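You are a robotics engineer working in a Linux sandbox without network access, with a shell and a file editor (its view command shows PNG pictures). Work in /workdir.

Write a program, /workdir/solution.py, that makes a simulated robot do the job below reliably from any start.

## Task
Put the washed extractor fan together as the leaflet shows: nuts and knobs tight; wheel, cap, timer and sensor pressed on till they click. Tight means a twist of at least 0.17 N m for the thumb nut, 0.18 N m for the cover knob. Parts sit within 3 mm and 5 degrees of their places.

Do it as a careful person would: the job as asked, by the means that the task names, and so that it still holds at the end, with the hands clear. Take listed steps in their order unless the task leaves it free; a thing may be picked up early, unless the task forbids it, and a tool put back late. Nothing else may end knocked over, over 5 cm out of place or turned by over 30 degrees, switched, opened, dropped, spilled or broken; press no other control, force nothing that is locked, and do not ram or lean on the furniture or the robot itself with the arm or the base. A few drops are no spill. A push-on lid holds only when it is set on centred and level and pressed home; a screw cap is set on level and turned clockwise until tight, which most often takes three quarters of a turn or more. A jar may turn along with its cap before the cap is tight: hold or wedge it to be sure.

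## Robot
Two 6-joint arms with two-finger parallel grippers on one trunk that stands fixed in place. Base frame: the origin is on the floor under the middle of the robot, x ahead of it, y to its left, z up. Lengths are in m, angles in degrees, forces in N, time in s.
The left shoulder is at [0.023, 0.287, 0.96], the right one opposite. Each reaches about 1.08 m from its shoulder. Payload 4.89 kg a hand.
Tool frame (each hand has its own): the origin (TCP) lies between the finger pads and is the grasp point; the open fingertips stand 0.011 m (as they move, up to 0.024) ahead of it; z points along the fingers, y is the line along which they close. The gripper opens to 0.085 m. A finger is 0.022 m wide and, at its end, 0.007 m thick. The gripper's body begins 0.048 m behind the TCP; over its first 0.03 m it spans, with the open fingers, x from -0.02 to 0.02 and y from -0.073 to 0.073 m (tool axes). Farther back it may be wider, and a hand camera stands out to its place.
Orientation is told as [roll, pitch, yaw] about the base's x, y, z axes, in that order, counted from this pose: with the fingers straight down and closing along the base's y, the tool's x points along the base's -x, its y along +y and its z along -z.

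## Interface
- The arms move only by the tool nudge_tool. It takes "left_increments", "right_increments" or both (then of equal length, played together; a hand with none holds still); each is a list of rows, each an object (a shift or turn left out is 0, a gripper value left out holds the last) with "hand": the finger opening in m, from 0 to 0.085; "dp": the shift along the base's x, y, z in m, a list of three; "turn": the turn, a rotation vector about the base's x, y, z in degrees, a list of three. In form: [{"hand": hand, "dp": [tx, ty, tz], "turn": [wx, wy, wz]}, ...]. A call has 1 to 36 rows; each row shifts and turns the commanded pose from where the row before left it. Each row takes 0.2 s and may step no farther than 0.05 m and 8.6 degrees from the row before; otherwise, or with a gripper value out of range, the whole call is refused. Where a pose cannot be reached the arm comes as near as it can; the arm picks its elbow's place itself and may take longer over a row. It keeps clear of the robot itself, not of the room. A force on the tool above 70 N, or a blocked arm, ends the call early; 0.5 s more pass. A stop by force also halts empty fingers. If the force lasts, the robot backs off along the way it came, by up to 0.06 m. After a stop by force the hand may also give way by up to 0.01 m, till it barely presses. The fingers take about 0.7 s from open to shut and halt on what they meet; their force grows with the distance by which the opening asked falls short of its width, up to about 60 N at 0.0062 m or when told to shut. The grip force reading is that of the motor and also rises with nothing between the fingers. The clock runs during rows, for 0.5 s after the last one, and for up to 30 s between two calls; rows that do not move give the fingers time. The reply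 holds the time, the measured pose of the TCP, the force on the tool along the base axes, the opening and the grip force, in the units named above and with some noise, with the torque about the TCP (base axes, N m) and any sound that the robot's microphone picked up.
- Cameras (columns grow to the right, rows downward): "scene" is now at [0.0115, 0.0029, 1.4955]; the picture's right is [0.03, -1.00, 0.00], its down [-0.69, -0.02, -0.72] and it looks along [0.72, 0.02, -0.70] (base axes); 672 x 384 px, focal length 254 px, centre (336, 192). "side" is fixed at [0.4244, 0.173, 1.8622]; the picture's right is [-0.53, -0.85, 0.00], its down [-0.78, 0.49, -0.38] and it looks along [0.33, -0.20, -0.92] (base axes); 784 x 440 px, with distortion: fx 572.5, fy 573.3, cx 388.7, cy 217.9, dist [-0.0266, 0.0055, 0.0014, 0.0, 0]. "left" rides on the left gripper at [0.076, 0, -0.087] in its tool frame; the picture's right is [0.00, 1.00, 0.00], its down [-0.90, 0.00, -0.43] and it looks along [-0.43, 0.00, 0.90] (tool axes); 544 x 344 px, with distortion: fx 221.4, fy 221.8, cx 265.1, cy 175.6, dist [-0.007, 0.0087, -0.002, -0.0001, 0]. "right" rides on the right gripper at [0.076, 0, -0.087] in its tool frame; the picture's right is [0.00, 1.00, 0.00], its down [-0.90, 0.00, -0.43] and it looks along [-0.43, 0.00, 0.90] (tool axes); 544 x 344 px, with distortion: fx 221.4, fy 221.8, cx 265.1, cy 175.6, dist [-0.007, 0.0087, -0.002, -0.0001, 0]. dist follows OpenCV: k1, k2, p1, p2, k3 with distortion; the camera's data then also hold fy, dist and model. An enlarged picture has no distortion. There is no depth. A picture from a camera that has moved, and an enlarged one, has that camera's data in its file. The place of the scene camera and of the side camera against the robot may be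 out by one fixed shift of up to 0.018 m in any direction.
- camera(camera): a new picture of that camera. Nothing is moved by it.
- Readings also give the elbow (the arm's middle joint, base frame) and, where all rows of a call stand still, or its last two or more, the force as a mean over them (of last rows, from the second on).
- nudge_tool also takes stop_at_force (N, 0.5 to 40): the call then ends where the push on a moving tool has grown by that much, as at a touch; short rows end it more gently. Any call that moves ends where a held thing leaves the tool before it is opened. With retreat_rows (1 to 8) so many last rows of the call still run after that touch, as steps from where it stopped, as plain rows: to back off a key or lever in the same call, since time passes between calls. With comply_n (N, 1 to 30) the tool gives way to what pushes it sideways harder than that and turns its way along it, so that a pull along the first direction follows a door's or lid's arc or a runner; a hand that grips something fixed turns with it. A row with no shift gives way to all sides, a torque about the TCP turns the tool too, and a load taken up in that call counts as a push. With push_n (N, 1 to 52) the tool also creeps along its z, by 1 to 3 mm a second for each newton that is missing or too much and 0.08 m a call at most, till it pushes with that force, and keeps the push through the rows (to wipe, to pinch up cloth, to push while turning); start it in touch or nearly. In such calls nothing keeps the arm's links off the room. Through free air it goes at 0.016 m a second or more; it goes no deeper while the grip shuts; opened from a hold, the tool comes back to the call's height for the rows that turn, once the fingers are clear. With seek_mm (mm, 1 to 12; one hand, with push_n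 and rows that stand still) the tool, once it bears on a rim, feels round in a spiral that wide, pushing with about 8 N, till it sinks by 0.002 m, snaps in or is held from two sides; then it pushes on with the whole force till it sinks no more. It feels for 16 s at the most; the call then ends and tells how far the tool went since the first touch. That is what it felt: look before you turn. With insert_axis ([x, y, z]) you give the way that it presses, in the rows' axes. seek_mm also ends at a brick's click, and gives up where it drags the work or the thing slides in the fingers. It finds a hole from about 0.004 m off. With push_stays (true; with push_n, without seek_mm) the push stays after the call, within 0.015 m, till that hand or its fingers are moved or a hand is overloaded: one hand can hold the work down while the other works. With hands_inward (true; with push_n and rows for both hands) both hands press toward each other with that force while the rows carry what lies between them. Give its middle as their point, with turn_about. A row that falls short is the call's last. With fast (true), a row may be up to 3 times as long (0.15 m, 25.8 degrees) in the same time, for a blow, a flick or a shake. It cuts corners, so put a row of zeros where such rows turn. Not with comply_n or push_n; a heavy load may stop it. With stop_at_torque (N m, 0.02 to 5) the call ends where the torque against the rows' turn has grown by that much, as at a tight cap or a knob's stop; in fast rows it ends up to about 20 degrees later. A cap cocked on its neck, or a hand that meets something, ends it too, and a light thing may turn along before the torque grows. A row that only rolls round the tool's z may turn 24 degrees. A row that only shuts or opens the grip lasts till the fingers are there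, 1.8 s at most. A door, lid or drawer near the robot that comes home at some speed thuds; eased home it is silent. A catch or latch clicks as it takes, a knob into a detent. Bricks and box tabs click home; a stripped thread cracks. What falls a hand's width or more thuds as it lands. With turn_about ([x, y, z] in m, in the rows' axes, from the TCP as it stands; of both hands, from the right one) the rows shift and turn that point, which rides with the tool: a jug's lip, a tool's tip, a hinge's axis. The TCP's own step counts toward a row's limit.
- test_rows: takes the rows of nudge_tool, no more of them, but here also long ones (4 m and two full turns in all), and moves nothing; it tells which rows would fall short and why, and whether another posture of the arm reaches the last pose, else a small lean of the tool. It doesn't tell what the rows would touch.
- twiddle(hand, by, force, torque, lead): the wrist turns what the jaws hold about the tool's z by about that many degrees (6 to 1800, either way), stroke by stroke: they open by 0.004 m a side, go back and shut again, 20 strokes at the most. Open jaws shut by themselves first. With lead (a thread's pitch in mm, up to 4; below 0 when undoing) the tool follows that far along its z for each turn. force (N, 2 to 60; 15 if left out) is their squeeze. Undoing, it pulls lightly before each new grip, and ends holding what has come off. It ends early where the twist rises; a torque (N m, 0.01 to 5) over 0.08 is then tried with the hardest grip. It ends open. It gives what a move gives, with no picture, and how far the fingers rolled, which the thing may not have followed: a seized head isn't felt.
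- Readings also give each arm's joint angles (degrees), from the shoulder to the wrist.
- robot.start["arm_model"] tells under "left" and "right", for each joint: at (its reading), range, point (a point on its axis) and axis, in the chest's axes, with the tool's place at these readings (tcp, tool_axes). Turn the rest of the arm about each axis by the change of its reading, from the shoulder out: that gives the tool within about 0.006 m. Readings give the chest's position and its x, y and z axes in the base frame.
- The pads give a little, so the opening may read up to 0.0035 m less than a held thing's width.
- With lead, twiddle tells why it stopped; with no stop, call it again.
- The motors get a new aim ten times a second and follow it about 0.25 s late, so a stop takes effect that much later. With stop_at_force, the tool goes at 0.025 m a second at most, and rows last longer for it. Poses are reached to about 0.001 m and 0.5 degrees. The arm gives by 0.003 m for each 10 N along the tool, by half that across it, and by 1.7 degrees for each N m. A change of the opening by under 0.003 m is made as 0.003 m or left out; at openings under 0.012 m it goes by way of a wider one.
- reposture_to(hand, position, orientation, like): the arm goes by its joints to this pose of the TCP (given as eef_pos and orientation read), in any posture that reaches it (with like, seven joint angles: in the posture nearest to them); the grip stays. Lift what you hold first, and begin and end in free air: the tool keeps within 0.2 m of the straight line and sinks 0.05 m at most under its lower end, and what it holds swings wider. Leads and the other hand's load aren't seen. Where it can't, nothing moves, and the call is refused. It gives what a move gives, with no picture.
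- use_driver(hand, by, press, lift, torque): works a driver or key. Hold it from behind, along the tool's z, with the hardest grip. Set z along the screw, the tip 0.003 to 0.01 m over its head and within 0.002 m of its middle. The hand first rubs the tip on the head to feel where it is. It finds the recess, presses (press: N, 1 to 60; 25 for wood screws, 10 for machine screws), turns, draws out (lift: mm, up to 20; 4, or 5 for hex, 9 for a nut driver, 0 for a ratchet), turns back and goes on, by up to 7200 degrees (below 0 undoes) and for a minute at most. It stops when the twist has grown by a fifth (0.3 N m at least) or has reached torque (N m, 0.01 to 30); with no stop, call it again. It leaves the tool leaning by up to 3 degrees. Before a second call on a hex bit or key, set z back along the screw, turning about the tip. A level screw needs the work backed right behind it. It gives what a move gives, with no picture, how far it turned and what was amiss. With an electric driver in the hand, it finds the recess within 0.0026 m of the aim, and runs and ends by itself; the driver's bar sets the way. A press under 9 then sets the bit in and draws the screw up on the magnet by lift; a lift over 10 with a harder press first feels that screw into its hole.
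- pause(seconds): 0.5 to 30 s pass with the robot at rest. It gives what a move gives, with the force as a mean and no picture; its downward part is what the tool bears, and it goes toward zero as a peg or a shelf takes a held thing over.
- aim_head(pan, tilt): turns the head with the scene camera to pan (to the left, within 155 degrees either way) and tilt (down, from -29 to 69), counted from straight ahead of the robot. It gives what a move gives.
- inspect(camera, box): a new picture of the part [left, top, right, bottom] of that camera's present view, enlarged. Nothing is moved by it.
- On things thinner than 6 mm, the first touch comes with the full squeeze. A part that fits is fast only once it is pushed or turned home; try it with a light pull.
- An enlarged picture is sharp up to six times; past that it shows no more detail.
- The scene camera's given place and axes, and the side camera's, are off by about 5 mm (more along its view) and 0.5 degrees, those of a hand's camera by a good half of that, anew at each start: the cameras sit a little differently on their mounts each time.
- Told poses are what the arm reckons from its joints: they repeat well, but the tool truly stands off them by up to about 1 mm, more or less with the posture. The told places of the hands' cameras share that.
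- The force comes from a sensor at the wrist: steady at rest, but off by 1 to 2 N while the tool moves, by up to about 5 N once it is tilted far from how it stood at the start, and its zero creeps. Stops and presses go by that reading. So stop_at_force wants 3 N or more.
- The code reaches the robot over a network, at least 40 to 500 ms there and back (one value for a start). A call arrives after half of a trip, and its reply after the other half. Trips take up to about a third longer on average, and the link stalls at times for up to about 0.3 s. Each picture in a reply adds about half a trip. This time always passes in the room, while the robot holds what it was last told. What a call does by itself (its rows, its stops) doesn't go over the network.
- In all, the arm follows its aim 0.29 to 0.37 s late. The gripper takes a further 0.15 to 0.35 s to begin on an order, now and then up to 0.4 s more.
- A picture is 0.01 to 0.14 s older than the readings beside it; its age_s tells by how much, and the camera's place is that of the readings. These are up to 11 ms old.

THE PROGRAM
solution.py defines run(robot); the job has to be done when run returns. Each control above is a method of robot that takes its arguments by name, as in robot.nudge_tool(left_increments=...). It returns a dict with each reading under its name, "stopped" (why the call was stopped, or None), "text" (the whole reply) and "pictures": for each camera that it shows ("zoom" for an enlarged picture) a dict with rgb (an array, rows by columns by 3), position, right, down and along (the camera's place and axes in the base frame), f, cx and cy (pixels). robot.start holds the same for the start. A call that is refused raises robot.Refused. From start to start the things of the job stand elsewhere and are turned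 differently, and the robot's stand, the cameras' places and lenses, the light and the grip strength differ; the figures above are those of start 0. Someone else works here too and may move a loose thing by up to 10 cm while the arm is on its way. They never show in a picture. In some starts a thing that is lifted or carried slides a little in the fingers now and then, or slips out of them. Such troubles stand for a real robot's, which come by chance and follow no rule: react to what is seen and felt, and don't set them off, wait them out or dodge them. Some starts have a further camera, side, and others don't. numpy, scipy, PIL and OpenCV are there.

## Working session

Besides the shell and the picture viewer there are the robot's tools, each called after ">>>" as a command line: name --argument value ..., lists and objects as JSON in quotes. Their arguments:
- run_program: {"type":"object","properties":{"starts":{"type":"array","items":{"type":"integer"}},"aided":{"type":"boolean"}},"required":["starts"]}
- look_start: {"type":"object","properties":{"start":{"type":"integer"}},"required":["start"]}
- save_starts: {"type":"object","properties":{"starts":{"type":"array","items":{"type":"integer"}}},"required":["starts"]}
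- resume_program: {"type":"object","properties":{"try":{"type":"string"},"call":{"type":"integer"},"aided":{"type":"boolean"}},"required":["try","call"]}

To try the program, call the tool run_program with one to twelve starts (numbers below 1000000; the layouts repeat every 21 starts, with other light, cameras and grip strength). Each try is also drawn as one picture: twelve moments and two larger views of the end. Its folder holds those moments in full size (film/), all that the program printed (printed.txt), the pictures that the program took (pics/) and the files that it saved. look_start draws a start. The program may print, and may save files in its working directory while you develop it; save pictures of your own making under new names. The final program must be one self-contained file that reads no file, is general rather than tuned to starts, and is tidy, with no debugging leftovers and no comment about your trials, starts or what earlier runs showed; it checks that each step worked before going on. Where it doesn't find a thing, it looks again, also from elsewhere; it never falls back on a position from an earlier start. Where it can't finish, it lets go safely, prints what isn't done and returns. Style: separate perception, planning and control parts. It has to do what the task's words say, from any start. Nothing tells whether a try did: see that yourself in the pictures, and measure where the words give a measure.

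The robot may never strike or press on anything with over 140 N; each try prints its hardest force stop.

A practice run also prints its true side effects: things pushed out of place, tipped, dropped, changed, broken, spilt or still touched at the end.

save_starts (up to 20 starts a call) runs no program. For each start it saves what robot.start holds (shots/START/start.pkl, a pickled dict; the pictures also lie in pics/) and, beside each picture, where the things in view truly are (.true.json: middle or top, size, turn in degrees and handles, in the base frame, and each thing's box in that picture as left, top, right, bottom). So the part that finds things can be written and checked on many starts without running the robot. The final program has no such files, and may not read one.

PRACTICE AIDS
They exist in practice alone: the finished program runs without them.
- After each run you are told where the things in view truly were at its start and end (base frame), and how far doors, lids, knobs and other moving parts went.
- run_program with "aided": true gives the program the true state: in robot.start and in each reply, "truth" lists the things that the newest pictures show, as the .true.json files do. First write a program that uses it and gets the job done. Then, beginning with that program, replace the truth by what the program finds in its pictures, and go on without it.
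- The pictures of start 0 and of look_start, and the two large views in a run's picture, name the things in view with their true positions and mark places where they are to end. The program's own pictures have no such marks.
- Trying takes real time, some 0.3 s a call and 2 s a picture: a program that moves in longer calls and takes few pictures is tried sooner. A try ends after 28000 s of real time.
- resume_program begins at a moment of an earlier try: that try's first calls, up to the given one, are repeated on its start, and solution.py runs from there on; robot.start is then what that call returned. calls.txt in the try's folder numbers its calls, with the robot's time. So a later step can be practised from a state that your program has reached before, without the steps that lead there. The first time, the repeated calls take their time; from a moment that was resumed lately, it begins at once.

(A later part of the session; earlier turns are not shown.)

```bash
cd /workdir/dev; cat src/70_skills.py
```

```text
# ======================================================================================
# Control: skills
# ======================================================================================

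PRESS_FORCES = (18, 26, 34, 43, 52)
THREAD_PITCH = 1 * MM
ROLL_STEP = 24
HOME_MM = 2
DRAG_FORCE = 4
DOWNWARD = [0, 0, -1]


def holds(arm, width):
    return -0.0045 < arm.gap - width < 0.002


def take(hands, thing, seat):
    """Pick a loose thing up in a way that suits its next move, and give the plan of that move;
    None if it cannot be picked up as it lies."""
    world = hands.world
    for attempt in range(5):
        plan = hands.planner(thing).transfer(world.seat_poses(seat))
        if plan is None and attempt:
            return None
        if plan is None:
            if not hands.examine(thing, thing.middle):
                raise Setback(f"the {thing.kind.name} is not where it was")
            continue
        arm, grasp, gap = plan.arm, thing.pose @ plan.grasp, plan.gap
        trace(0, 'plan', thing.kind.name, arm.side, 'cost', plan.cost, 'gap', gap / MM, 'grasp', arm.linkage.tilt_and_yaw(grasp), 'to', plan.goal[:3, 3], arm.linkage.tilt_and_yaw(plan.goal @ plan.grasp), plan.seats)
        if not attempt:
            hands.look_at_loose(arm, thing, arm.linkage.tilt_and_yaw(grasp)[3], gap)
            continue
        lowest = apply(grasp, gripper_shape(round(gap / MM)).corners)[:, 2].min()
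        above = UP * (thing.corners[:, 2].max() + 0.01 - lowest)
        hands.travel(arm, arm.linkage.leaned(shifted(grasp, above), 0.003), gap)
        world.measure(thing, arm.eye.zoom(thing.corners, 0.008))
        if np.linalg.norm((thing.pose @ plan.grasp - grasp)[:3, 3]) < 2.5 * MM and \
                angle_between((thing.pose @ plan.grasp)[:3, 1], grasp[:3, 1]) < 8:
            grab(arm, thing, thing.pose @ plan.grasp, above, plan.width)
            return plan
    raise Setback(f"the {thing.kind.name} does not hold still")


def grab(arm, thing, grasp, above, width):
    arm.settle(arm.linkage.leaned(shifted(grasp, above), 0.003), within=0.8 * MM)
    if arm.feel(grasp, 5, step=0.004):
        raise Setback(f"the fingers met something on their way to the {thing.kind.name}")
    arm.set_gap(0)
    if not holds(arm, width):
        raise Setback(f"the fingers did not close on the {thing.kind.name}")
    closed_on = inverse(arm.tool) @ grasp
    thing.held = pose(closed_on[:3, 3] * (1, 0, 1)) @ inverse(grasp) @ thing.pose


def drag(hands, thing):
    """Draw a thing out of a tight spot with the fingertips pressed lightly on it."""
    arm, tool, shift = hands.planner(thing).drag()
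    trace(0, 'drag', thing.kind.name, arm.side, thing.middle, arm.linkage.tilt_and_yaw(tool), shift)
    hands.travel(arm, arm.linkage.leaned(shifted(tool, UP * 0.01), 0.003), 0)
    arm.settle(arm.linkage.leaned(shifted(tool, UP * 0.005), 0.003), within=0.8 * MM)
    thing.lost = thing.fallen = True
    if arm.feel(shifted(tool, -UP * 0.004), 3):
        arm.play(arm.rows_to(shifted(arm.tool, shift), 0.004), push_n=DRAG_FORCE, insert_axis=DOWNWARD)
        thing.pose = shifted(thing.pose, shift)
    arm.back_off()


def let_go(arm, thing, where):
    arm.set_gap(open_gap(arm.gap + MM))
    thing.pose, thing.held = where, None


def tool_for(thing, goal, height):
    """The pose of the tool with a held thing so many mm above a goal."""
    return shifted(goal, UP * height * MM) @ inverse(thing.held)


def height_over(arm, thing, goal):
    return ((arm.tool @ thing.held)[2, 3] - goal[2, 3]) / MM


def lower_onto_table(hands, arm, thing, goal, start):
    """From so many mm up, lower a held thing till it or nearly the fingers touch, and let go."""
    end = max(hover(tool_for(thing, goal, 0), open_gap(arm.gap), hands.world.floor) / MM, -8)
    arm.glide(tool_for(thing, goal, max(start, end)))
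    arm.feel(tool_for(thing, goal, end), 3.5, step=0.0015)
    thing.lost = thing.fallen = thing.fallen or abs(height_over(arm, thing, goal)) > 3
    let_go(arm, thing, goal)


def set_down(hands, arm, thing, goal):
    hands.carry(arm, thing, tool_for(thing, goal, 22))
    hands.world.measure_held(thing, arm.eye.zoom(apply(arm.tool @ thing.held, thing.kind.shape.corners), 0.008))
    lower_onto_table(hands, arm, thing, goal, 8)


def put_aside(hands, arm, thing):
    """Put a thing on the table when it is not known how it sits in the fingers."""
    goal = hands.planner(thing).way_down(arm)
    hands.carry(arm, thing, tool_for(thing, goal, 50))
    thing.fallen = True
    lower_onto_table(hands, arm, thing, goal, 50)


def push_till_click(hands, arm):
    """Push straight down, harder step by step, till something clicks; then ease off."""
    for force in PRESS_FORCES:
        if hands.clicked or arm.play([STILL] * 3, push_n=force, insert_axis=DOWNWARD):
            break
    arm.play([STILL] * 5, push_n=3, insert_axis=DOWNWARD)


def insert(hands, arm, thing, seat, goal):
    """Slip a held part into its seat, as far as it goes lightly, and let go of it. A part with a
    long snap is pushed home first, while the pads cushion the jolt."""
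    world = hands.world
    hands.carry(arm, thing, tool_for(thing, goal, seat.entry + 10))
    for _ in range(3):
        picture = arm.eye.zoom(np.vstack([apply(at, thing.kind.shape.corners) for at in (goal, arm.tool @ thing.held)]), 0.012)
        world.measure_held(thing, picture)
        world.align(picture, thing)
        arm.settle(tool_for(thing, goal, seat.entry + 3))
        arm.feel(tool_for(thing, goal, -3), 6)
        trace(0, 'inserted to', height_over(arm, thing, goal), 'off', ((arm.tool @ thing.held) - goal)[:2, 3] / MM)
        if height_over(arm, thing, goal) > seat.slip:
            arm.play([STILL] * 2, push_n=10, seek_mm=4, insert_axis=DOWNWARD)
            trace(0, 'sought to', height_over(arm, thing, goal), 'off', ((arm.tool @ thing.held) - goal)[:2, 3] / MM)
        if height_over(arm, thing, goal) <= seat.slip:
            if seat.long_snap:
                push_till_click(hands, arm)
            let_go(arm, thing, shifted(goal, UP * max(height_over(arm, thing, goal), 0) * MM))
            thing.fixed = True
            return
        arm.glide(arm.linkage.leaned(tool_for(thing, goal, seat.entry + 10), 0.003), step=0.01)
    raise Setback(f"the {thing.kind.name} does not go into its seat")


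def height_in_seat(hands, arm, thing, seat, most):
    """How many mm a part stands above its seat, as a hand sees it from where it is; or as it shows
    from all round, if it seems to lean or to stand higher than at most."""
    world, start, gap = hands.world, arm.tool, arm.gap
    home = world.seat_poses(seat)[0, 2, 3]
    if not world.measure_seated(thing, seat, hands.look_at_seated(arm, thing)) or thing.pose[2, 3] - home > most * MM:
        if not hands.examine(thing, thing.middle) or world.pose_in_seat(thing, seat) is None:
            thing.fixed, thing.fallen = False, True
            raise Setback(f"the {thing.kind.name} does not stand in its seat")
        thing.pose = world.pose_in_seat(thing, seat)
        hands.travel(arm, start, gap)
    return (thing.pose[2, 3] - home) / MM


def check_home(hands, thing, seat):
    """Make sure that a part is right down in its seat."""
    arm = hands.working
    spot = np.r_[thing.pose[:2, 3], thing.corners[:, 2].max() + 0.055]
    hands.travel(arm, arm.linkage.leaned(pose(spot, arm.tool[:3, :3])), max(arm.gap, 0.03))
    height = height_in_seat(hands, arm, thing, seat, HOME_MM)
    trace(0, 'DONE', thing.kind.name, height, hands.working.reply["clock"])
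    if height > HOME_MM:
        raise Setback(f"the {thing.kind.name} stands {height:.1f} mm above its seat")
    thing.pose = shifted(thing.pose, -UP * height * MM)


def press(hands, thing, seat):
    """Press a part with the fingertips, harder step by step, till it clicks."""
    gap, home = seat.press_gap * MM, hands.world.seat_poses(seat)[0]
    top = home[:3, 3] + UP * (thing.kind.shape.corners[:, 2].max() + tip_reach(gap))
    yaws = heading(thing.pose[:3, 0]) + (np.array(CROSSWISE) if thing.kind.period else np.arange(0, 360, 15))
    arm, tool = hands.planner(thing).upright_tool(top, gap, yaws)
    hands.travel(arm, arm.linkage.leaned(shifted(tool, UP * (seat.slip + 8) * MM), 0.003), gap)
    arm.settle(shifted(tool, UP * (seat.slip + 3) * MM), within=0.6 * MM)
    if arm.feel(shifted(tool, -UP * 0.005), 4):
        push_till_click(hands, arm)
    trace(0, 'pressed to', (arm.tool - tool)[2, 3] / MM, hands.clicked)
    arm.back_off()
    if not hands.clicked:
        hands.travel(arm, arm.linkage.leaned(shifted(tool, UP * 0.035), 0.003), 0.03)
        height = height_in_seat(hands, arm, thing, seat, seat.slip)
        raise Setback(f"the {thing.kind.name} does not click and stands {height:.1f} mm above its seat")


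def twist_rows(angle, step):
    """Rows that turn the tool clockwise, seen from above, and follow the thread down."""
    count = math.ceil(abs(angle) / step)
    return [{"turn": [0, 0, -angle / count], "dp": [0, 0, -THREAD_PITCH * angle / count / 360]}] * count


def run_down(arm, width, stroke, turns):
    """Spin a nut down in light strokes; tells whether it came to bear."""
    cycle = ([{"hand": width - 0.0017}] + [STILL] * 2 + twist_rows(stroke, ROLL_STEP) + [STILL]
             + [{"hand": width + 0.008}] + [STILL] * 2 + twist_rows(-stroke, ROLL_STEP) + [STILL])
    per_call = max(MOST_ROWS // len(cycle), 1)
    for _ in range(math.ceil(turns * 360 / stroke / per_call)):
        if arm.play(cycle * per_call, stop_at_torque=0.12):
            return True
    return False


def tighten(arm, torque, room):
    """Turn a nut with the hardest grip, by so many degrees at most; gives the greatest twist felt."""
    arm.set_gap(0)
    rest, greatest = arm.reading("wrist_torque")[2], 0.0
    for _ in range(int(room / 4)):
        arm.play(twist_rows(4, 4) + [STILL] * 2)
        twist = arm.reading("wrist_torque")[2] - rest
        greatest = max(greatest, twist)
        if twist > torque or twist < greatest - 0.15:
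            break
    return greatest


def screw(hands, thing, seat):
    """Run a nut or knob down its thread and tighten it well beyond the torque asked for."""
    hold, home = thing.kind.grips[0], hands.world.seat_poses(seat)[0]
    gap = hold.width + 0.008
    spot = home[:3, 3] + UP * (hold.lowest + 0.003 + tip_reach(hold.width))
    arm, first, last = hands.planner(thing).sweep(spot, gap)
    bearing = False
    for _ in range(6):
        hands.travel(arm, arm.linkage.leaned(pose(spot + UP * 0.035, tool_rotation(first - 15)), 0.003), gap)
        height = height_in_seat(hands, arm, thing, seat, seat.slip) * MM
        yaw = first - (first - heading(thing.pose[:3, :3] @ hold.across)) % 30
        tool = pose(spot, tool_rotation(yaw))
        arm.settle(arm.linkage.leaned(shifted(tool, UP * 0.02), 0.003))
        if arm.feel(tool, 5, step=0.004):
            raise Setback(f"the fingers met something on their way to the {thing.kind.name}")
        trace(0, 'screw', thing.kind.name, 'height', height / MM, 'yaw', yaw, 'to', last)
        if bearing and height < 3.5 * MM:
            twist = tighten(arm, 2.5 * seat.torque, 48)
            arm.set_gap(gap)
            trace(0, 'twist', twist)
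            if twist > 1.7 * seat.torque:
                thing.pose[2, 3] = home[2, 3]
                return
            bearing = twist > 0.1
        else:
            bearing = run_down(arm, hold.width, min((yaw - last) // 30 * 30, 300), max(height, 0) / THREAD_PITCH + 2)
            arm.set_gap(gap)
        arm.glide(arm.linkage.leaned(shifted(arm.tool, UP * 0.035), 0.003))
    raise Setback(f"the {thing.kind.name} does not get tight")
```

```bash
cd /workdir/dev; cat src/65_hands.py src/60_arm.py
```

```text
# ======================================================================================
# Control: moving and looking among the things
# ======================================================================================

PARKING = (0.42, 0.58, 1.1)
SURVEY_HEIGHT = 1.06
# x, y (toward the arm's own side), yaw and pitch of the tool
SURVEYS = (((0.66, 0.42, 0, 0), (0.84, 0.40, 0, 0), (0.78, 0.10, 0, -30), (0.80, 0.10, 0, 0), (0.66, 0.08, 0, 0)),
           ((0.70, 0.60, -60, 0), (0.86, 0.25, 90, 0), (0.80, 0.05, 150, 0), (0.64, 0.20, -90, 0)))
LOOKING_RANGE = 0.9
BARE_SPOT = np.array([-60, 65, 0]) * MM


class Hands:
    """Both arms; one is at work while the other waits aside."""

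    def __init__(self, robot, world):
        self.world = world
        self.arms = [Arm(robot, side) for side in ("left", "right")]
        self.working = None

    @property
    def clicked(self):
        return any(arm.clicks for arm in self.arms)

    def planner(self, subject=None):
        return Planner(self.world, self.arms, subject)

    def fly(self, arm, target, gap=None):
        """Go to a pose by a safe way; the fingers change their gap once they are above things."""
        poses, risen = self.planner().flight(arm, target, [arm.gap] + ([] if gap is None else [gap]))
        arm.follow(poses, gap, risen)

    def park(self, arm):
        self.fly(arm, arm.linkage.facing(np.multiply(PARKING, (1, arm.outward, 1))))

    def travel(self, arm, target, gap=None):
        if self.working not in (None, arm):
            self.park(self.working)
        self.working = arm
        self.fly(arm, target, gap)

    def carry(self, arm, thing, target):
        arm.follow(self.planner(thing).carry(arm, arm.linkage.leaned(target, 0.003)))

    def survey(self, stations):
        """Look the table over with both hands."""
        pictures = []
        for arm in self.arms:
            for x, y, yaw, pitch in stations:
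                station = pose((x, y * arm.outward, SURVEY_HEIGHT), tool_rotation(yaw * arm.outward, pitch))
                self.travel(arm, arm.linkage.leaned(station), gap=0)
                pictures.append(arm.eye.wide())
        self.world.update(pictures)
        return pictures

    def search(self, things):
        """Survey the table, from more and more places, till these things are found."""
        for stations in SURVEYS:
            if any(thing.lost for thing in things):
                self.survey(stations)

    def calibrate(self, arm):
        """Learn a camera's mount and its hand's bias from views of the plate and a touch on it."""
        plate, eye, pictures = self.world.plate, arm.eye, []
        for height, roll in ((0.29, 0), (0.17, 130), (0.17, 0), (0.17, -130)):
            self.travel(arm, arm.linkage.leaned(arm.linkage.facing(plate.pose[:3, 3] + UP * height, roll)), gap=0)
            pictures.append(eye.zoom(plate.corners, 0.01))
        self.world.calibrate(eye, pictures, (10, 7, 4, 2.5, 1.5, 1))
        spot = apply(plate.pose, BARE_SPOT) + UP * tip_reach(0)
        bearing = arm.linkage.posture(pose(spot, TOOL_DOWN)).bearing
        for rolls in (range(-160, 0, 10), range(0, 161, 10)):
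            _, tool = self.planner().upright_tool(spot + UP * 0.01, 0, bearing - np.array(rolls), [arm])
            self.travel(arm, tool)
            pictures.append(eye.wide())
        if not arm.feel(shifted(tool, -UP * 0.02), 4):
            raise Setback("the base plate was not felt")
        eye.bias[2] += spot[2] - arm.tool[2, 3]
        self.world.calibrate(eye, pictures, (2.5, 1.5, 1, 0.7, 0.5))
        trace(1, 'mount', (inverse(CAMERA_MOUNT) @ eye.mount)[:3, 3] / MM, turn_vector((inverse(CAMERA_MOUNT) @ eye.mount)[:3, :3]), 'bias', eye.bias / MM, 'plate', plate.pose[:3, 3], heading(plate.pose[:3, 0]))

    def views(self, spot, height, gap):
        """Go over a spot with the hand that is nearer, and turn that hand three ways; gives its eye each time."""
        arm = min(self.arms, key=lambda arm: np.linalg.norm(arm.linkage.base - spot) - 0.1 * (arm is self.working))
        position = self.planner().lookout(spot, height)
        away = (position - arm.linkage.base) * (1, 1, 0)
        position -= away * max(1 - LOOKING_RANGE / np.linalg.norm(away), 0)
        for roll in (-120, 0, 120):
            self.travel(arm, arm.linkage.leaned(arm.linkage.facing(position, roll)), gap)
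            yield arm.eye

    def look_round(self, spot):
        pictures = [eye.wide() for eye in self.views(np.r_[spot[:2], self.world.floor], 0.24, 0)]
        self.world.update(pictures)
        return pictures

    def examine(self, thing, spot):
        """See from close by, and from three sides, whether and how a thing lies near a spot."""
        margin = thing.kind.shape.radius + 0.015
        pictures = [eye.zoom(spot[None], margin) for eye in self.views(spot, margin + 0.07, 0.06)]
        return self.world.examine(thing, pictures, spot)

    def find_again(self, thing):
        """Look for a lost thing round the place where it was, and then all over the table."""
        looks = [partial(self.survey, stations) for stations in SURVEYS]
        if thing.pose is not None:
            looks.insert(0, partial(self.look_round, thing.middle))
        for look in looks:
            pictures = look()
            if not thing.lost:
                return
            levels = self.world.floor + np.arange(0.005, 0.13, 0.01)
            for spot in self.world.suspects(thing, pictures, TABLE_MIDDLE, TABLE_SPAN, levels)[:2]:
                if self.examine(thing, spot):
                    return
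        raise Setback(f"the {thing.kind.name} is nowhere to be seen")

    def look_at_loose(self, arm, thing, yaw, gap):
        """From above a loose thing, bring its pose and those of its neighbours up to date."""
        seen_at = thing.middle
        top = np.r_[seen_at[:2], max(thing.corners[:, 2].max(), self.world.floor + 0.05)]
        self.travel(arm, arm.linkage.leaned(pose(self.planner().lookout(top, 0.08), tool_rotation(yaw))), gap)
        self.world.update([arm.eye.wide()])
        if thing.lost or np.linalg.norm(thing.middle - seen_at) > 0.025:
            raise Setback(f"the {thing.kind.name} is not where it was")
        self.world.measure(thing, arm.eye.zoom(thing.corners, 0.008))

    def look_at_seated(self, arm, thing):
        """A picture of a thing on the plate, from where a hand is, in which the plate lines up."""
        picture = arm.eye.zoom(thing.corners, 0.02)
        self.world.align(picture, thing)
        return picture


# ======================================================================================
# Control: one arm
# ======================================================================================

MOST_ROWS, ROW_SHIFT, ROW_TURN = 36, 0.049, 8.5
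STILL = {"dp": [0, 0, 0]}


class Arm:
    """Moves one arm and keeps its latest readings."""

    def __init__(self, robot, side):
        self.robot, self.side, self.reply = robot, side, robot.start
        chest = pose(robot.start["chest position"], np.array(robot.start["chest axes"]).T)
        self.linkage = Linkage(robot.start["arm_model"][side], chest)
        self.outward = np.sign(self.linkage.base[1])
        self.eye = Eye(robot, self)
        self.clicks = 0

    def reading(self, name):
        return np.array(self.reply[f"{self.side}_{name}"], float)

    @property
    def tool(self):
        rotation = Rotation.from_euler("xyz", self.reading("orientation"), degrees=True).as_matrix()
        return pose(self.reading("eef_pos") + self.eye.bias, rotation @ TOOL_DOWN)

    @property
    def gap(self):
        return float(self.reading("finger_gap"))

    def play(self, rows, **options):
        """Run rows, in as many calls as it takes; tells whether something stopped them."""
        for first in range(0, len(rows), MOST_ROWS):
            increments = {f"{self.side}_increments": rows[first:first + MOST_ROWS]}
            try:
                self.reply = self.robot.nudge_tool(**increments, **options)
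            except self.robot.Refused as refusal:
                raise Setback(f"a move was refused: {refusal}") from refusal
            self.clicks += len(re.findall(r"heard:.*(snap|click)", self.reply["text"]))
            notes = [re.sub(r" \((left|right) hand\)|; the commanded.*|the force on the tool changed by as much as was asked", "", l)[:260] for l in self.reply["text"].split("\n") if not l.startswith(("left_", "right_", "chest", "head ", "clock", "left joints", "right joints"))]
            trace(3 - bool(notes or options), self.side, self.reply["clock"], len(rows), options or '', self.tool[:3, 3], self.reading("orientation"), 'F', self.reading("force"), 'T', self.reading("wrist_torque")[2], 'gap', self.gap / MM, *notes)
            if "left the tool" in (self.reply["stopped"] or ""):
                raise Setback(f"something slipped from the {self.side} hand")
            if self.reply["stopped"]:
                return True
        return False

    @staticmethod
    def rows(poses):
        """The rows that lead through some poses, none of them longer than a row may be."""
        rows = []
        for a, b in zip(poses, poses[1:]):
            shift, rotation = b[:3, 3] - a[:3, 3], turn_vector(b[:3, :3] @ a[:3, :3].T)
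            count = math.ceil(max(np.linalg.norm(shift) / ROW_SHIFT, np.linalg.norm(rotation) / ROW_TURN, 1))
            rows += [{"dp": (shift / count).tolist(), "turn": (rotation / count).tolist()}] * count
        return rows

    def rows_to(self, target, step):
        return self.rows(self.linkage.between(self.tool, target, step, TURN_STEP))

    def miss(self, target):
        """The distance and the angle by which the tool is off a pose."""
        off = inverse(target) @ self.tool
        return np.linalg.norm(off[:3, 3]), np.linalg.norm(turn_vector(off[:3, :3]))

    def follow(self, poses, gap=None, gap_at=0):
        """Go through free air along poses that begin with the present one, changing the gap at one of them."""
        change = [{"hand": gap}, STILL, STILL] if gap is not None and abs(gap - self.gap) > 0.0015 else []
        stopped = self.play(self.rows(poses[:gap_at + 1]) + change + self.rows(poses[gap_at:]) + [STILL])
        distance, angle = self.miss(poses[-1])
        if stopped or distance > 0.006 or angle > 4:
            raise Setback(f"the {self.side} arm fell short ({self.reply['stopped'] or 'out of reach'})")

    def glide(self, target, step=0.02):
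        self.follow(self.linkage.between(self.tool, target, step, TURN_STEP))

    def settle(self, target, within=0.3 * MM):
        """Get to a pose close by as exactly as the joints allow."""
        for _ in range(5):
            distance, angle = self.miss(target)
            if math.hypot(*(self.tool - target)[:2, 3]) < within and distance < 0.001 and angle < 0.4:
                return
            self.glide(target, step=0.01)

    def feel(self, target, force, step=0.002):
        """Go slowly to a pose; tells whether the tool touched something on the way."""
        return self.play(self.rows_to(target, step) + [STILL], stop_at_force=force)

    def back_off(self):
        """Rise till the arm, which gives under a push, is free again."""
        self.play([{"dp": [0, 0, 0.015]}] * 2 + [STILL])

    def set_gap(self, gap):
        self.play([{"hand": float(np.clip(gap, 0, WIDEST_GAP))}, STILL, STILL])
```

```bash
cd /workdir/dev; cat src/55_plans.py
```

```text
# ======================================================================================
# Planning: grasps, transfers and flights
# ======================================================================================

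STEP, CARRY_STEP, TURN_STEP = 0.04, 0.03, 8.0
BULGES = (0, 0.2, -0.2, 0.4, -0.4, 0.6, -0.6)
FINGER_PLAY, TIGHT_PLAY, TIGHT_COST = 5 * MM, 2 * MM, 2.0
PITCHES = (0, 10, -10, 20, -20, 30, -30, 45, -45, 60, -60)
SEAT_TILT, TABLE_TILT = 21, 61
OFFSETS = ((0, 5, -5), (0, 4, -4, 8, -8))
HEADROOM, ASTRAY = 0.015, 0.1
DETOUR_COST, WORST_COST = 3.0, 25.0
MOST_HOVER = 13 * MM
DRAG_LENGTHS = (0.02, 0.04, 0.07)

Grasps = namedtuple("Grasps", "widths costs tools")
Transfer = namedtuple("Transfer", "cost arm width grasp goal seats gap", defaults=[None] * 6)
Transfer.__doc__ = """grasp is the tool's pose in the thing's frame, and gap the opening to come with;
seats tells whether the goal is the thing's seat."""


def grasps(kind, where, offsets=(0,)):
    """The ways to take a thing as it lies, with the fingers closing about level, in its own frame.
    offsets tell by how many mm the middle of the pads may lie beside the thing's."""
    floor, half, found = apply(where, kind.shape.corners)[:, 2].min(), FINGER_WIDTH / 2, []
    slopes = np.abs([where[2, :3] @ hold.across for hold in kind.grips])
    for hold, slope in zip(kind.grips, slopes):
        if slope > np.clip(slopes.min() + 0.01, 0.15, 0.6):
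            continue
        across, at = where[:3, :3] @ hold.across, apply(where, hold.at)
        between_pads = inverse(where) @ pose(at, swing(across * (1, 1, 0), across))
        lowest = max(floor + LEAST_ROOM + slope * open_gap(hold.width) / 2 - at[2],
                     hold.lowest - hold.at[2] if is_upright(where) else -0.01)
        for side, pitch, offset in product((90, -90), PITCHES, offsets):
            rotation = tool_rotation(heading(across) + side, pitch)
            pad = UP * (lowest + half * (abs(rotation[2, 0]) + abs(rotation[2, 2])))
            pad += np.cross(rotation[:, 1], UP) * offset * MM
            tool = pose(pad - (tip_reach(hold.width) - half) * rotation[:, 2], rotation)
            found.append((hold.width, hold.cost + 5 * slope + 0.4 * abs(offset), between_pads @ tool))
    return Grasps(*map(np.array, zip(*found))) if found else Grasps(np.zeros(0), np.zeros(0), np.zeros((0, 4, 4)))


def touches(thing, floor):
    """Poses of the shut fingers with their tips on top of a thing, and what each costs."""
    own, centre = Relief(floor, [thing]), apply(thing.pose, thing.kind.shape.centroid)
    spots = centre + np.array([(x, y, 0) for x, y in product((0, 1, -1), repeat=2)]) * thing.kind.shape.radius / 4
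    spots[:, 2] = own.under(spots, 0.006)
    tools, costs = [], []
    for spot, yaw, pitch in product(spots[spots[:, 2] > spots[0, 2] - MM], range(0, 360, 15), PITCHES[:9]):
        rotation = tool_rotation(yaw, pitch)
        for edge in ([-np.sign(rotation[2, 0])] if pitch else (0, 0.6, -0.6)):
            tools.append(pose(spot - rotation @ (edge * FINGER_WIDTH / 2, 0, tip_reach(0)), rotation))
            costs.append(abs(edge) + np.linalg.norm((spot - centre)[:2]) / 0.004)
    return np.array(tools), np.array(costs)


def usable(holds, costs):
    """The grasps that can be taken at all, with their costs, which are told by arm, place and grasp."""
    able = np.isfinite(costs).any((0, 1))
    return Grasps(*(part[able] for part in holds)), costs[..., able]


def hover(tools, gap, floor):
    """How far poses of the tool have to be raised for its fingers to stay off a floor."""
    lowest = (tools[..., 2, :3] @ gripper_shape(round(gap / MM)).corners.T).min(-1) + tools[..., 2, 3]
    return floor + 1.5 * MM - lowest


def open_gap(width, play=FINGER_PLAY):
    return width + 2 * play


class Planner:
    """Plans among the things as they stand now; subject is the one that is to be moved."""

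    def __init__(self, world, arms, subject=None):
        self.world, self.arms, self.subject = world, arms, subject

    @cached_property
    def relief(self):
        return Relief(self.world.floor, self.world.standing())

    @cached_property
    def others(self):
        return Relief(self.world.floor, [thing for thing in self.world.standing() if thing is not self.subject])

    @cached_property
    def loose(self):
        return Relief(self.world.floor, [t for t in self.world.standing() if t.kind.grips and not t.fixed])

    @staticmethod
    def pose_costs(relief, arm, tools, gap, easy_tilt):
        """How awkward each of a stack of tool poses is; infinite where it cannot be taken."""
        posture, tilt = arm.linkage.posture(tools), np.degrees(np.arccos(np.clip(-tools[:, 2, 2], -1, 1)))
        able = np.flatnonzero((posture.slack > 0.003) & (np.abs(posture.roll) < ROLL_LIMIT) & (tilt < TABLE_TILT))
        room = np.zeros(len(tools))
        if len(able):
            _, first, alike = np.unique(tools[able].round(4) + 0.0, axis=0, return_index=True, return_inverse=True)
            distinct = tools[able[first]]
            room[able] = relief.hand_room(distinct, arm.linkage.posture(distinct), gap)[alike.ravel()]
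        cost = (3 * (tilt / easy_tilt) ** 1.5 + np.clip(AMPLE_ROOM - room, 0, None) / MM
                + np.clip(1 - posture.slack / 0.04, 0, None) ** 2 + 0.4 * (posture.roll / 180) ** 2)
        return np.where(room >= LEAST_ROOM - 1e-6, cost, np.inf)

    def grasp_costs(self, relief, places, holds, easy_tilt, most_hover=0.0, play=FINGER_PLAY):
        """The costs by arm, place of the thing and grasp. A thing may be let go a little above
        the table where the fingers would be in the way."""
        costs = np.full((len(self.arms), len(places), len(holds.widths)), np.inf)
        for (index, arm), width in product(enumerate(self.arms), np.unique(holds.widths)):
            tools = (places[:, None] @ holds.tools[holds.widths == width]).reshape(-1, 4, 4)
            lift = np.clip(hover(tools, open_gap(width, play), self.world.floor), 0, most_hover)
            tools[:, 2, 3] += lift
            found = self.pose_costs(relief, arm, tools, open_gap(width, play), easy_tilt) + np.sqrt(lift / MM)
            costs[index][:, holds.widths == width] = found.reshape(len(places), -1)
        return costs + holds.costs / 2

    def pick_costs(self, holds):
        """The costs of taking the thing where it lies, with the usual opening and with a tight one."""
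        return np.array([self.grasp_costs(self.relief, self.subject.pose[None], holds, TABLE_TILT, play=play) + cost
                         for play, cost in ((FINGER_PLAY, 0), (TIGHT_PLAY, TIGHT_COST))])

    def _cheapest(self, costs, holds, goals, seats):
        if not np.isfinite(costs).any():
            return Transfer(np.inf)
        arm, goal, hold = np.unravel_index(np.argmin(costs), costs.shape)
        return Transfer(costs[arm, goal, hold], self.arms[arm], holds.widths[hold], holds.tools[hold], goals[goal], seats)

    def free_spots(self, near, count=16):
        """Roomy spots on the table, some way apart, the nearer ones first."""
        grid = np.mgrid[0.5:1.0:0.01, -0.5:0.5:0.01].reshape(2, -1).T
        spots = np.c_[grid, np.full(len(grid), self.world.floor)]
        radius = self.subject.kind.shape.radius
        spots = spots[self.world.on_table(spots, radius + 0.02)]
        roomy = np.array([self.others.under(spots, radius + more) < self.world.floor + MM for more in (0.02, 0.04, 0.06)])
        merit = 0.1 * roomy.sum(0) + 0.2 * self.world.on_table(spots, 0.08) - np.linalg.norm((spots - near)[:, :2], axis=1)
        merit[~roomy[0]] = -np.inf
        chosen = []
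        while len(chosen) < count and np.isfinite(merit).any():
            chosen.append(spots[np.argmax(merit)])
            merit[np.linalg.norm(spots - chosen[-1], axis=1) < 0.07] = -np.inf
        return chosen

    def _stop_overs(self, holds, picks, down, seat_poses):
        """Transfers to free spots where the thing rests this way down and from where it can go on:
        to its seat if it is upright there, else to rest a quarter turn nearer to upright."""
        kind, upright = self.subject.kind, down[2] < -0.5
        holds, picks = usable(holds, picks)
        onward = grasps(kind, kind.resting(down, 0, np.zeros(3)), OFFSETS[0] if upright else (0,))
        if upright:
            onward, seating = usable(onward, self.grasp_costs(self.others, seat_poses, onward, SEAT_TILT))
        for spot in self.free_spots((self.subject.middle + seat_poses[0, :3, 3]) / 2):
            stops, nexts = (np.array([kind.resting(rest, yaw, spot) for yaw in range(0, 360, 15)])
                            for rest in (down, kind.stances[int(down[2] > 0.5)]))
            there = picks + self.grasp_costs(self.others, stops, holds, TABLE_TILT, MOST_HOVER)
            if np.isfinite(there).any():
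                last = seating if upright else self.grasp_costs(self.others, nexts, onward, TABLE_TILT, MOST_HOVER)
                on = self.grasp_costs(self.others, stops, onward, TABLE_TILT) + last.min(1, keepdims=True)
                way = np.linalg.norm(spot - self.subject.middle) + np.linalg.norm(spot - seat_poses[0, :3, 3])
                way += 0.5 * (not self.world.on_table(spot[None], 0.08)[0])
                yield self._cheapest(there + on.min((0, 2), initial=np.inf)[:, None] + DETOUR_COST + way, holds, stops, False)

    def transfer(self, seat_poses):
        """The next move of the thing: into its seat, or to the table on its way there; None if there is none."""
        thing = self.subject
        for offsets in OFFSETS:
            holds = grasps(thing.kind, thing.pose, offsets)
            picks = self.pick_costs(holds).min(0)
            if np.isfinite(picks).any():
                break
        else:
            return None
        costs = picks + self.grasp_costs(self.others, seat_poses, holds, SEAT_TILT)
        best = self._cheapest(costs, holds, seat_poses, True)
        for down in thing.kind.stances:
            if best.cost > (DETOUR_COST if down[2] < -0.5 else WORST_COST):
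                best = min([best, *self._stop_overs(holds, picks, down, seat_poses)], key=lambda plan: plan.cost)
        if not np.isfinite(best.cost):
            return None
        usual, tight = self.pick_costs(Grasps(np.array([best.width]), 0, best.grasp[None]))[:, self.arms.index(best.arm)]
        return best._replace(gap=open_gap(best.width, TIGHT_PLAY if tight < usual else FINGER_PLAY))

    def _slides(self):
        """Level shifts that take the thing past nothing, those that leave it easiest to grasp first.
        A round thing on its side follows best along its axis."""
        thing, parts = self.subject, np.linspace(0, 1, 17)[:, None, None]
        points, holds = apply(thing.pose, outer_points(thing.kind.shape)), grasps(thing.kind, thing.pose)
        rolls, options = thing.kind.period < 90 and abs(thing.pose[2, 2]) < 0.5, []
        for angle, length in product(range(0, 360, 15), DRAG_LENGTHS):
            shift = rot_z(angle)[:, 0] * length
            way = points + parts * shift
            blocked = (self.others.under(way, 0.001) > way[..., 2] + 0.003).sum(1)
            if blocked.max() <= blocked[0] and not blocked[-1] and self.world.on_table(way[-1], 0.03).all():
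                pick = self.grasp_costs(self.others, shifted(thing.pose, shift)[None], holds, TABLE_TILT)
                near = [(self.others.under(way[-1], more) > thing.floor + 0.003).any() for more in (0.01, 0.02, 0.03)]
                across = np.linalg.norm(np.cross(unit(shift), thing.pose[:3, 2]))
                options.append((pick.min(initial=WORST_COST) + sum(near) + length / 0.03 + 4 * rolls * across, shift))
        return [shift for _, shift in sorted(options, key=lambda option: option[0])]

    def drag(self):
        """An arm, its pose on top of the thing, and the shift by which to draw that to a better place."""
        tools, costs = touches(self.subject, self.world.floor)
        starts = [costs + self.pose_costs(self.others, arm, tools, 0, SEAT_TILT) for arm in self.arms]
        for shift in self._slides():
            totals = np.array(starts)
            for total, arm in zip(totals, self.arms):
                for part in np.linspace(1, 0, round(np.linalg.norm(shift) / 0.01), endpoint=False):
                    able = np.isfinite(total)
                    total[able] += 0.1 * self.pose_costs(self.others, arm, pose(part * shift) @ tools[able], 0, SEAT_TILT)
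            if np.isfinite(totals).any():
                arm, tool = np.unravel_index(np.argmin(totals), totals.shape)
                return self.arms[arm], tools[tool], shift
        raise Setback(f"there is no way to get at the {self.subject.kind.name}")

    def way_down(self, arm):
        """Where on the table an arm can best put down what it holds."""
        thing, options = self.subject, []
        downs = [-thing.pose[2, :3], *thing.kind.stances[:2]]
        for spot, down in product(self.free_spots(arm.tool[:3, 3]), downs):
            stops = np.array([thing.kind.resting(down, yaw, spot) for yaw in range(0, 360, 15)])
            tools = stops @ inverse(thing.held)
            tools[:, 2, 3] += np.maximum(hover(tools, open_gap(arm.gap), self.world.floor), 0)
            costs = self.pose_costs(self.others, arm, tools, open_gap(arm.gap), TABLE_TILT)
            options.append((costs.min() + np.linalg.norm(spot - arm.tool[:3, 3]), stops[np.argmin(costs)]))
        cost, stop = min(options, key=lambda option: option[0], default=(np.inf, None))
        if not np.isfinite(cost):
            raise Setback(f"there is no room to put the {thing.kind.name} down")
        return stop

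    def lookout(self, spot, height):
        """A place so high over a spot, or higher where the hand needs that to stay above things."""
        return np.r_[spot[:2], max(spot[2] + height, self.relief.under(spot, 0.05) + 0.04)]

    def upright_tool(self, position, gap, yaws, arms=None):
        """The best arm and pose for working straight down at a place, at one of these yaws."""
        options = []
        for arm in arms or self.arms:
            tools = arm.linkage.leaned([pose(position, tool_rotation(yaw)) for yaw in yaws], 0.004)
            costs = self.pose_costs(self.others, arm, tools, gap, SEAT_TILT)
            options.append((costs.min(), arm, tools[np.argmin(costs)]))
        cost, arm, tool = min(options, key=lambda option: option[0])
        if not np.isfinite(cost):
            raise Setback("there is no room for the hand")
        return arm, tool

    def sweep(self, position, gap):
        """The best arm for turning something at a place, and the yaws from and to which it is free to."""
        options = []
        for arm in self.arms:
            yaws = arm.linkage.posture(pose(position, TOOL_DOWN)).bearing - np.arange(-160, 161, 5)
            costs = self.pose_costs(self.others, arm, np.array([pose(position, tool_rotation(y)) for y in yaws]), gap, SEAT_TILT)
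            ends = np.flatnonzero(np.diff(np.r_[0, np.isfinite(costs), 0])).reshape(-1, 2)
            options += [(costs[a:b].min() + 20 / (b - a), arm, yaws[a], yaws[b - 1]) for a, b in ends if b - a > 12]
        if not options:
            raise Setback("there is no room to turn the hand")
        return min(options, key=lambda option: option[0])[1:]

    def _raised(self, linkage, across, points, slack, climb, astray):
        """Poses raised till some points of the hand pass above everything, also above loose things
        that have strayed so far. From one pose to the next they climb by so much at most."""
        apart = np.abs(np.subtract.outer(*[np.arange(len(across))] * 2))
        for _ in range(3):
            tools = linkage.leaned(across, slack)
            at = carried(tools, points)
            tops = np.maximum(self.relief.under(at, 0.02), self.loose.under(at, astray))
            above = np.minimum((at[..., 2] - tops).min(1), self.relief.wrist_above(linkage.posture(tools)))
            wanted = across[:, 2, 3] + np.maximum(HEADROOM - above, 0)
            across[:, 2, 3] = (wanted - climb * np.maximum(apart - 1, 0)).max(1)
        return across

    @staticmethod
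    def _joined(linkage, start, across, end, slack):
        """A whole way, up to the poses across and down from them; with the number of the first one that is up."""
        up, down = (linkage.between(a, b, 0.02, TURN_STEP) for a, b in ((start, across[0]), (across[-1], end)))
        return [start, *linkage.leaned(np.vstack([up[1:], across, across[-1:], down[:-1]]), slack), end], len(up) - 1

    def flight(self, arm, end, gaps):
        """The way of an empty hand to a pose, well above everything."""
        linkage, start = arm.linkage, arm.tool
        points = np.vstack([hand_points(round(gap / MM))[0] for gap in gaps])
        slack = linkage.slack_for(start, end)
        across = self._raised(linkage, linkage.between(start, end, STEP, TURN_STEP), points, slack, 0.02, ASTRAY)
        return self._joined(linkage, start, across, end, slack)

    def _lanes(self, arm, end, load):
        """Level runs that end in a pose and just pass things; the first one is that pose alone."""
        lanes = [end[None]]
        for angle in range(0, 360, 30):
            tools = np.array([shifted(end, rot_z(angle)[:, 0] * far) for far in np.arange(0, 0.125, 0.005)])
            posture = arm.linkage.posture(tools)
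            at = carried(tools, np.vstack([load, hand_points(round(arm.gap / MM))[0]]))
            room = np.minimum(self.relief.room(at).min(1), (at[..., 2] - self.loose.under(at, 0.03)).min(1))
            clear = np.cumprod((np.minimum(room, self.relief.wrist_above(posture)) > AMPLE_ROOM) & (posture.slack > 0.002)).sum()
            if clear > 8:
                lanes.append(tools[:clear:3][::-1])
        return lanes

    def _fall_risk(self, poses, load):
        """A measure of the harm that it would do to lose a load anywhere along some poses."""
        at = carried(np.array(poses), load)
        middles = at.mean(1)
        near_edge = ~self.world.on_table(middles, 0.04 + self.subject.kind.shape.radius)
        harm = (0.15 + ((at[..., 2].min(1) - self.world.floor) / 0.1) ** 2 * (1 + near_edge) + 0.3 * near_edge
                + 5 * (self.relief.under(middles, 0.02) - self.world.floor))
        return harm[1:] @ np.maximum(np.linalg.norm(np.diff(middles, axis=0), axis=1) / STEP, 1)

    def carry(self, arm, end):
        """The way of a hand that holds the thing to a pose: low, and round things rather than over them."""
        linkage, start, ways = arm.linkage, arm.tool, []
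        load = apply(self.subject.held, outer_points(self.subject.kind.shape))
        points, slack = np.vstack([hand_points(round(arm.gap / MM))[0], load]), linkage.slack_for(start, end)
        for lane, bulge in product(self._lanes(arm, end, load), BULGES):
            across = linkage.between(start, lane[0], CARRY_STEP / math.hypot(1, 2.5 * bulge), TURN_STEP)
            aside = bulge * np.cross(lane[0, :3, 3] - start[:3, 3], UP)
            across[:, :3, 3] += np.sin(np.linspace(0, np.pi, len(across)))[:, None] * aside
            across[1:-1, 2, 3] = across[:, 2, 3].min()
            across = self._raised(linkage, across, points, slack, 2 * CARRY_STEP, 0.03)
            lean = np.linalg.norm((linkage.leaned(across, slack) - across)[:, :3, 2], axis=1).max()
            poses = [*self._joined(linkage, start, across, lane[0], slack)[0], *lane]
            ways.append((self._fall_risk(poses, load) + 100 * lean, poses))
        return min(ways, key=lambda way: way[0])[1]
```

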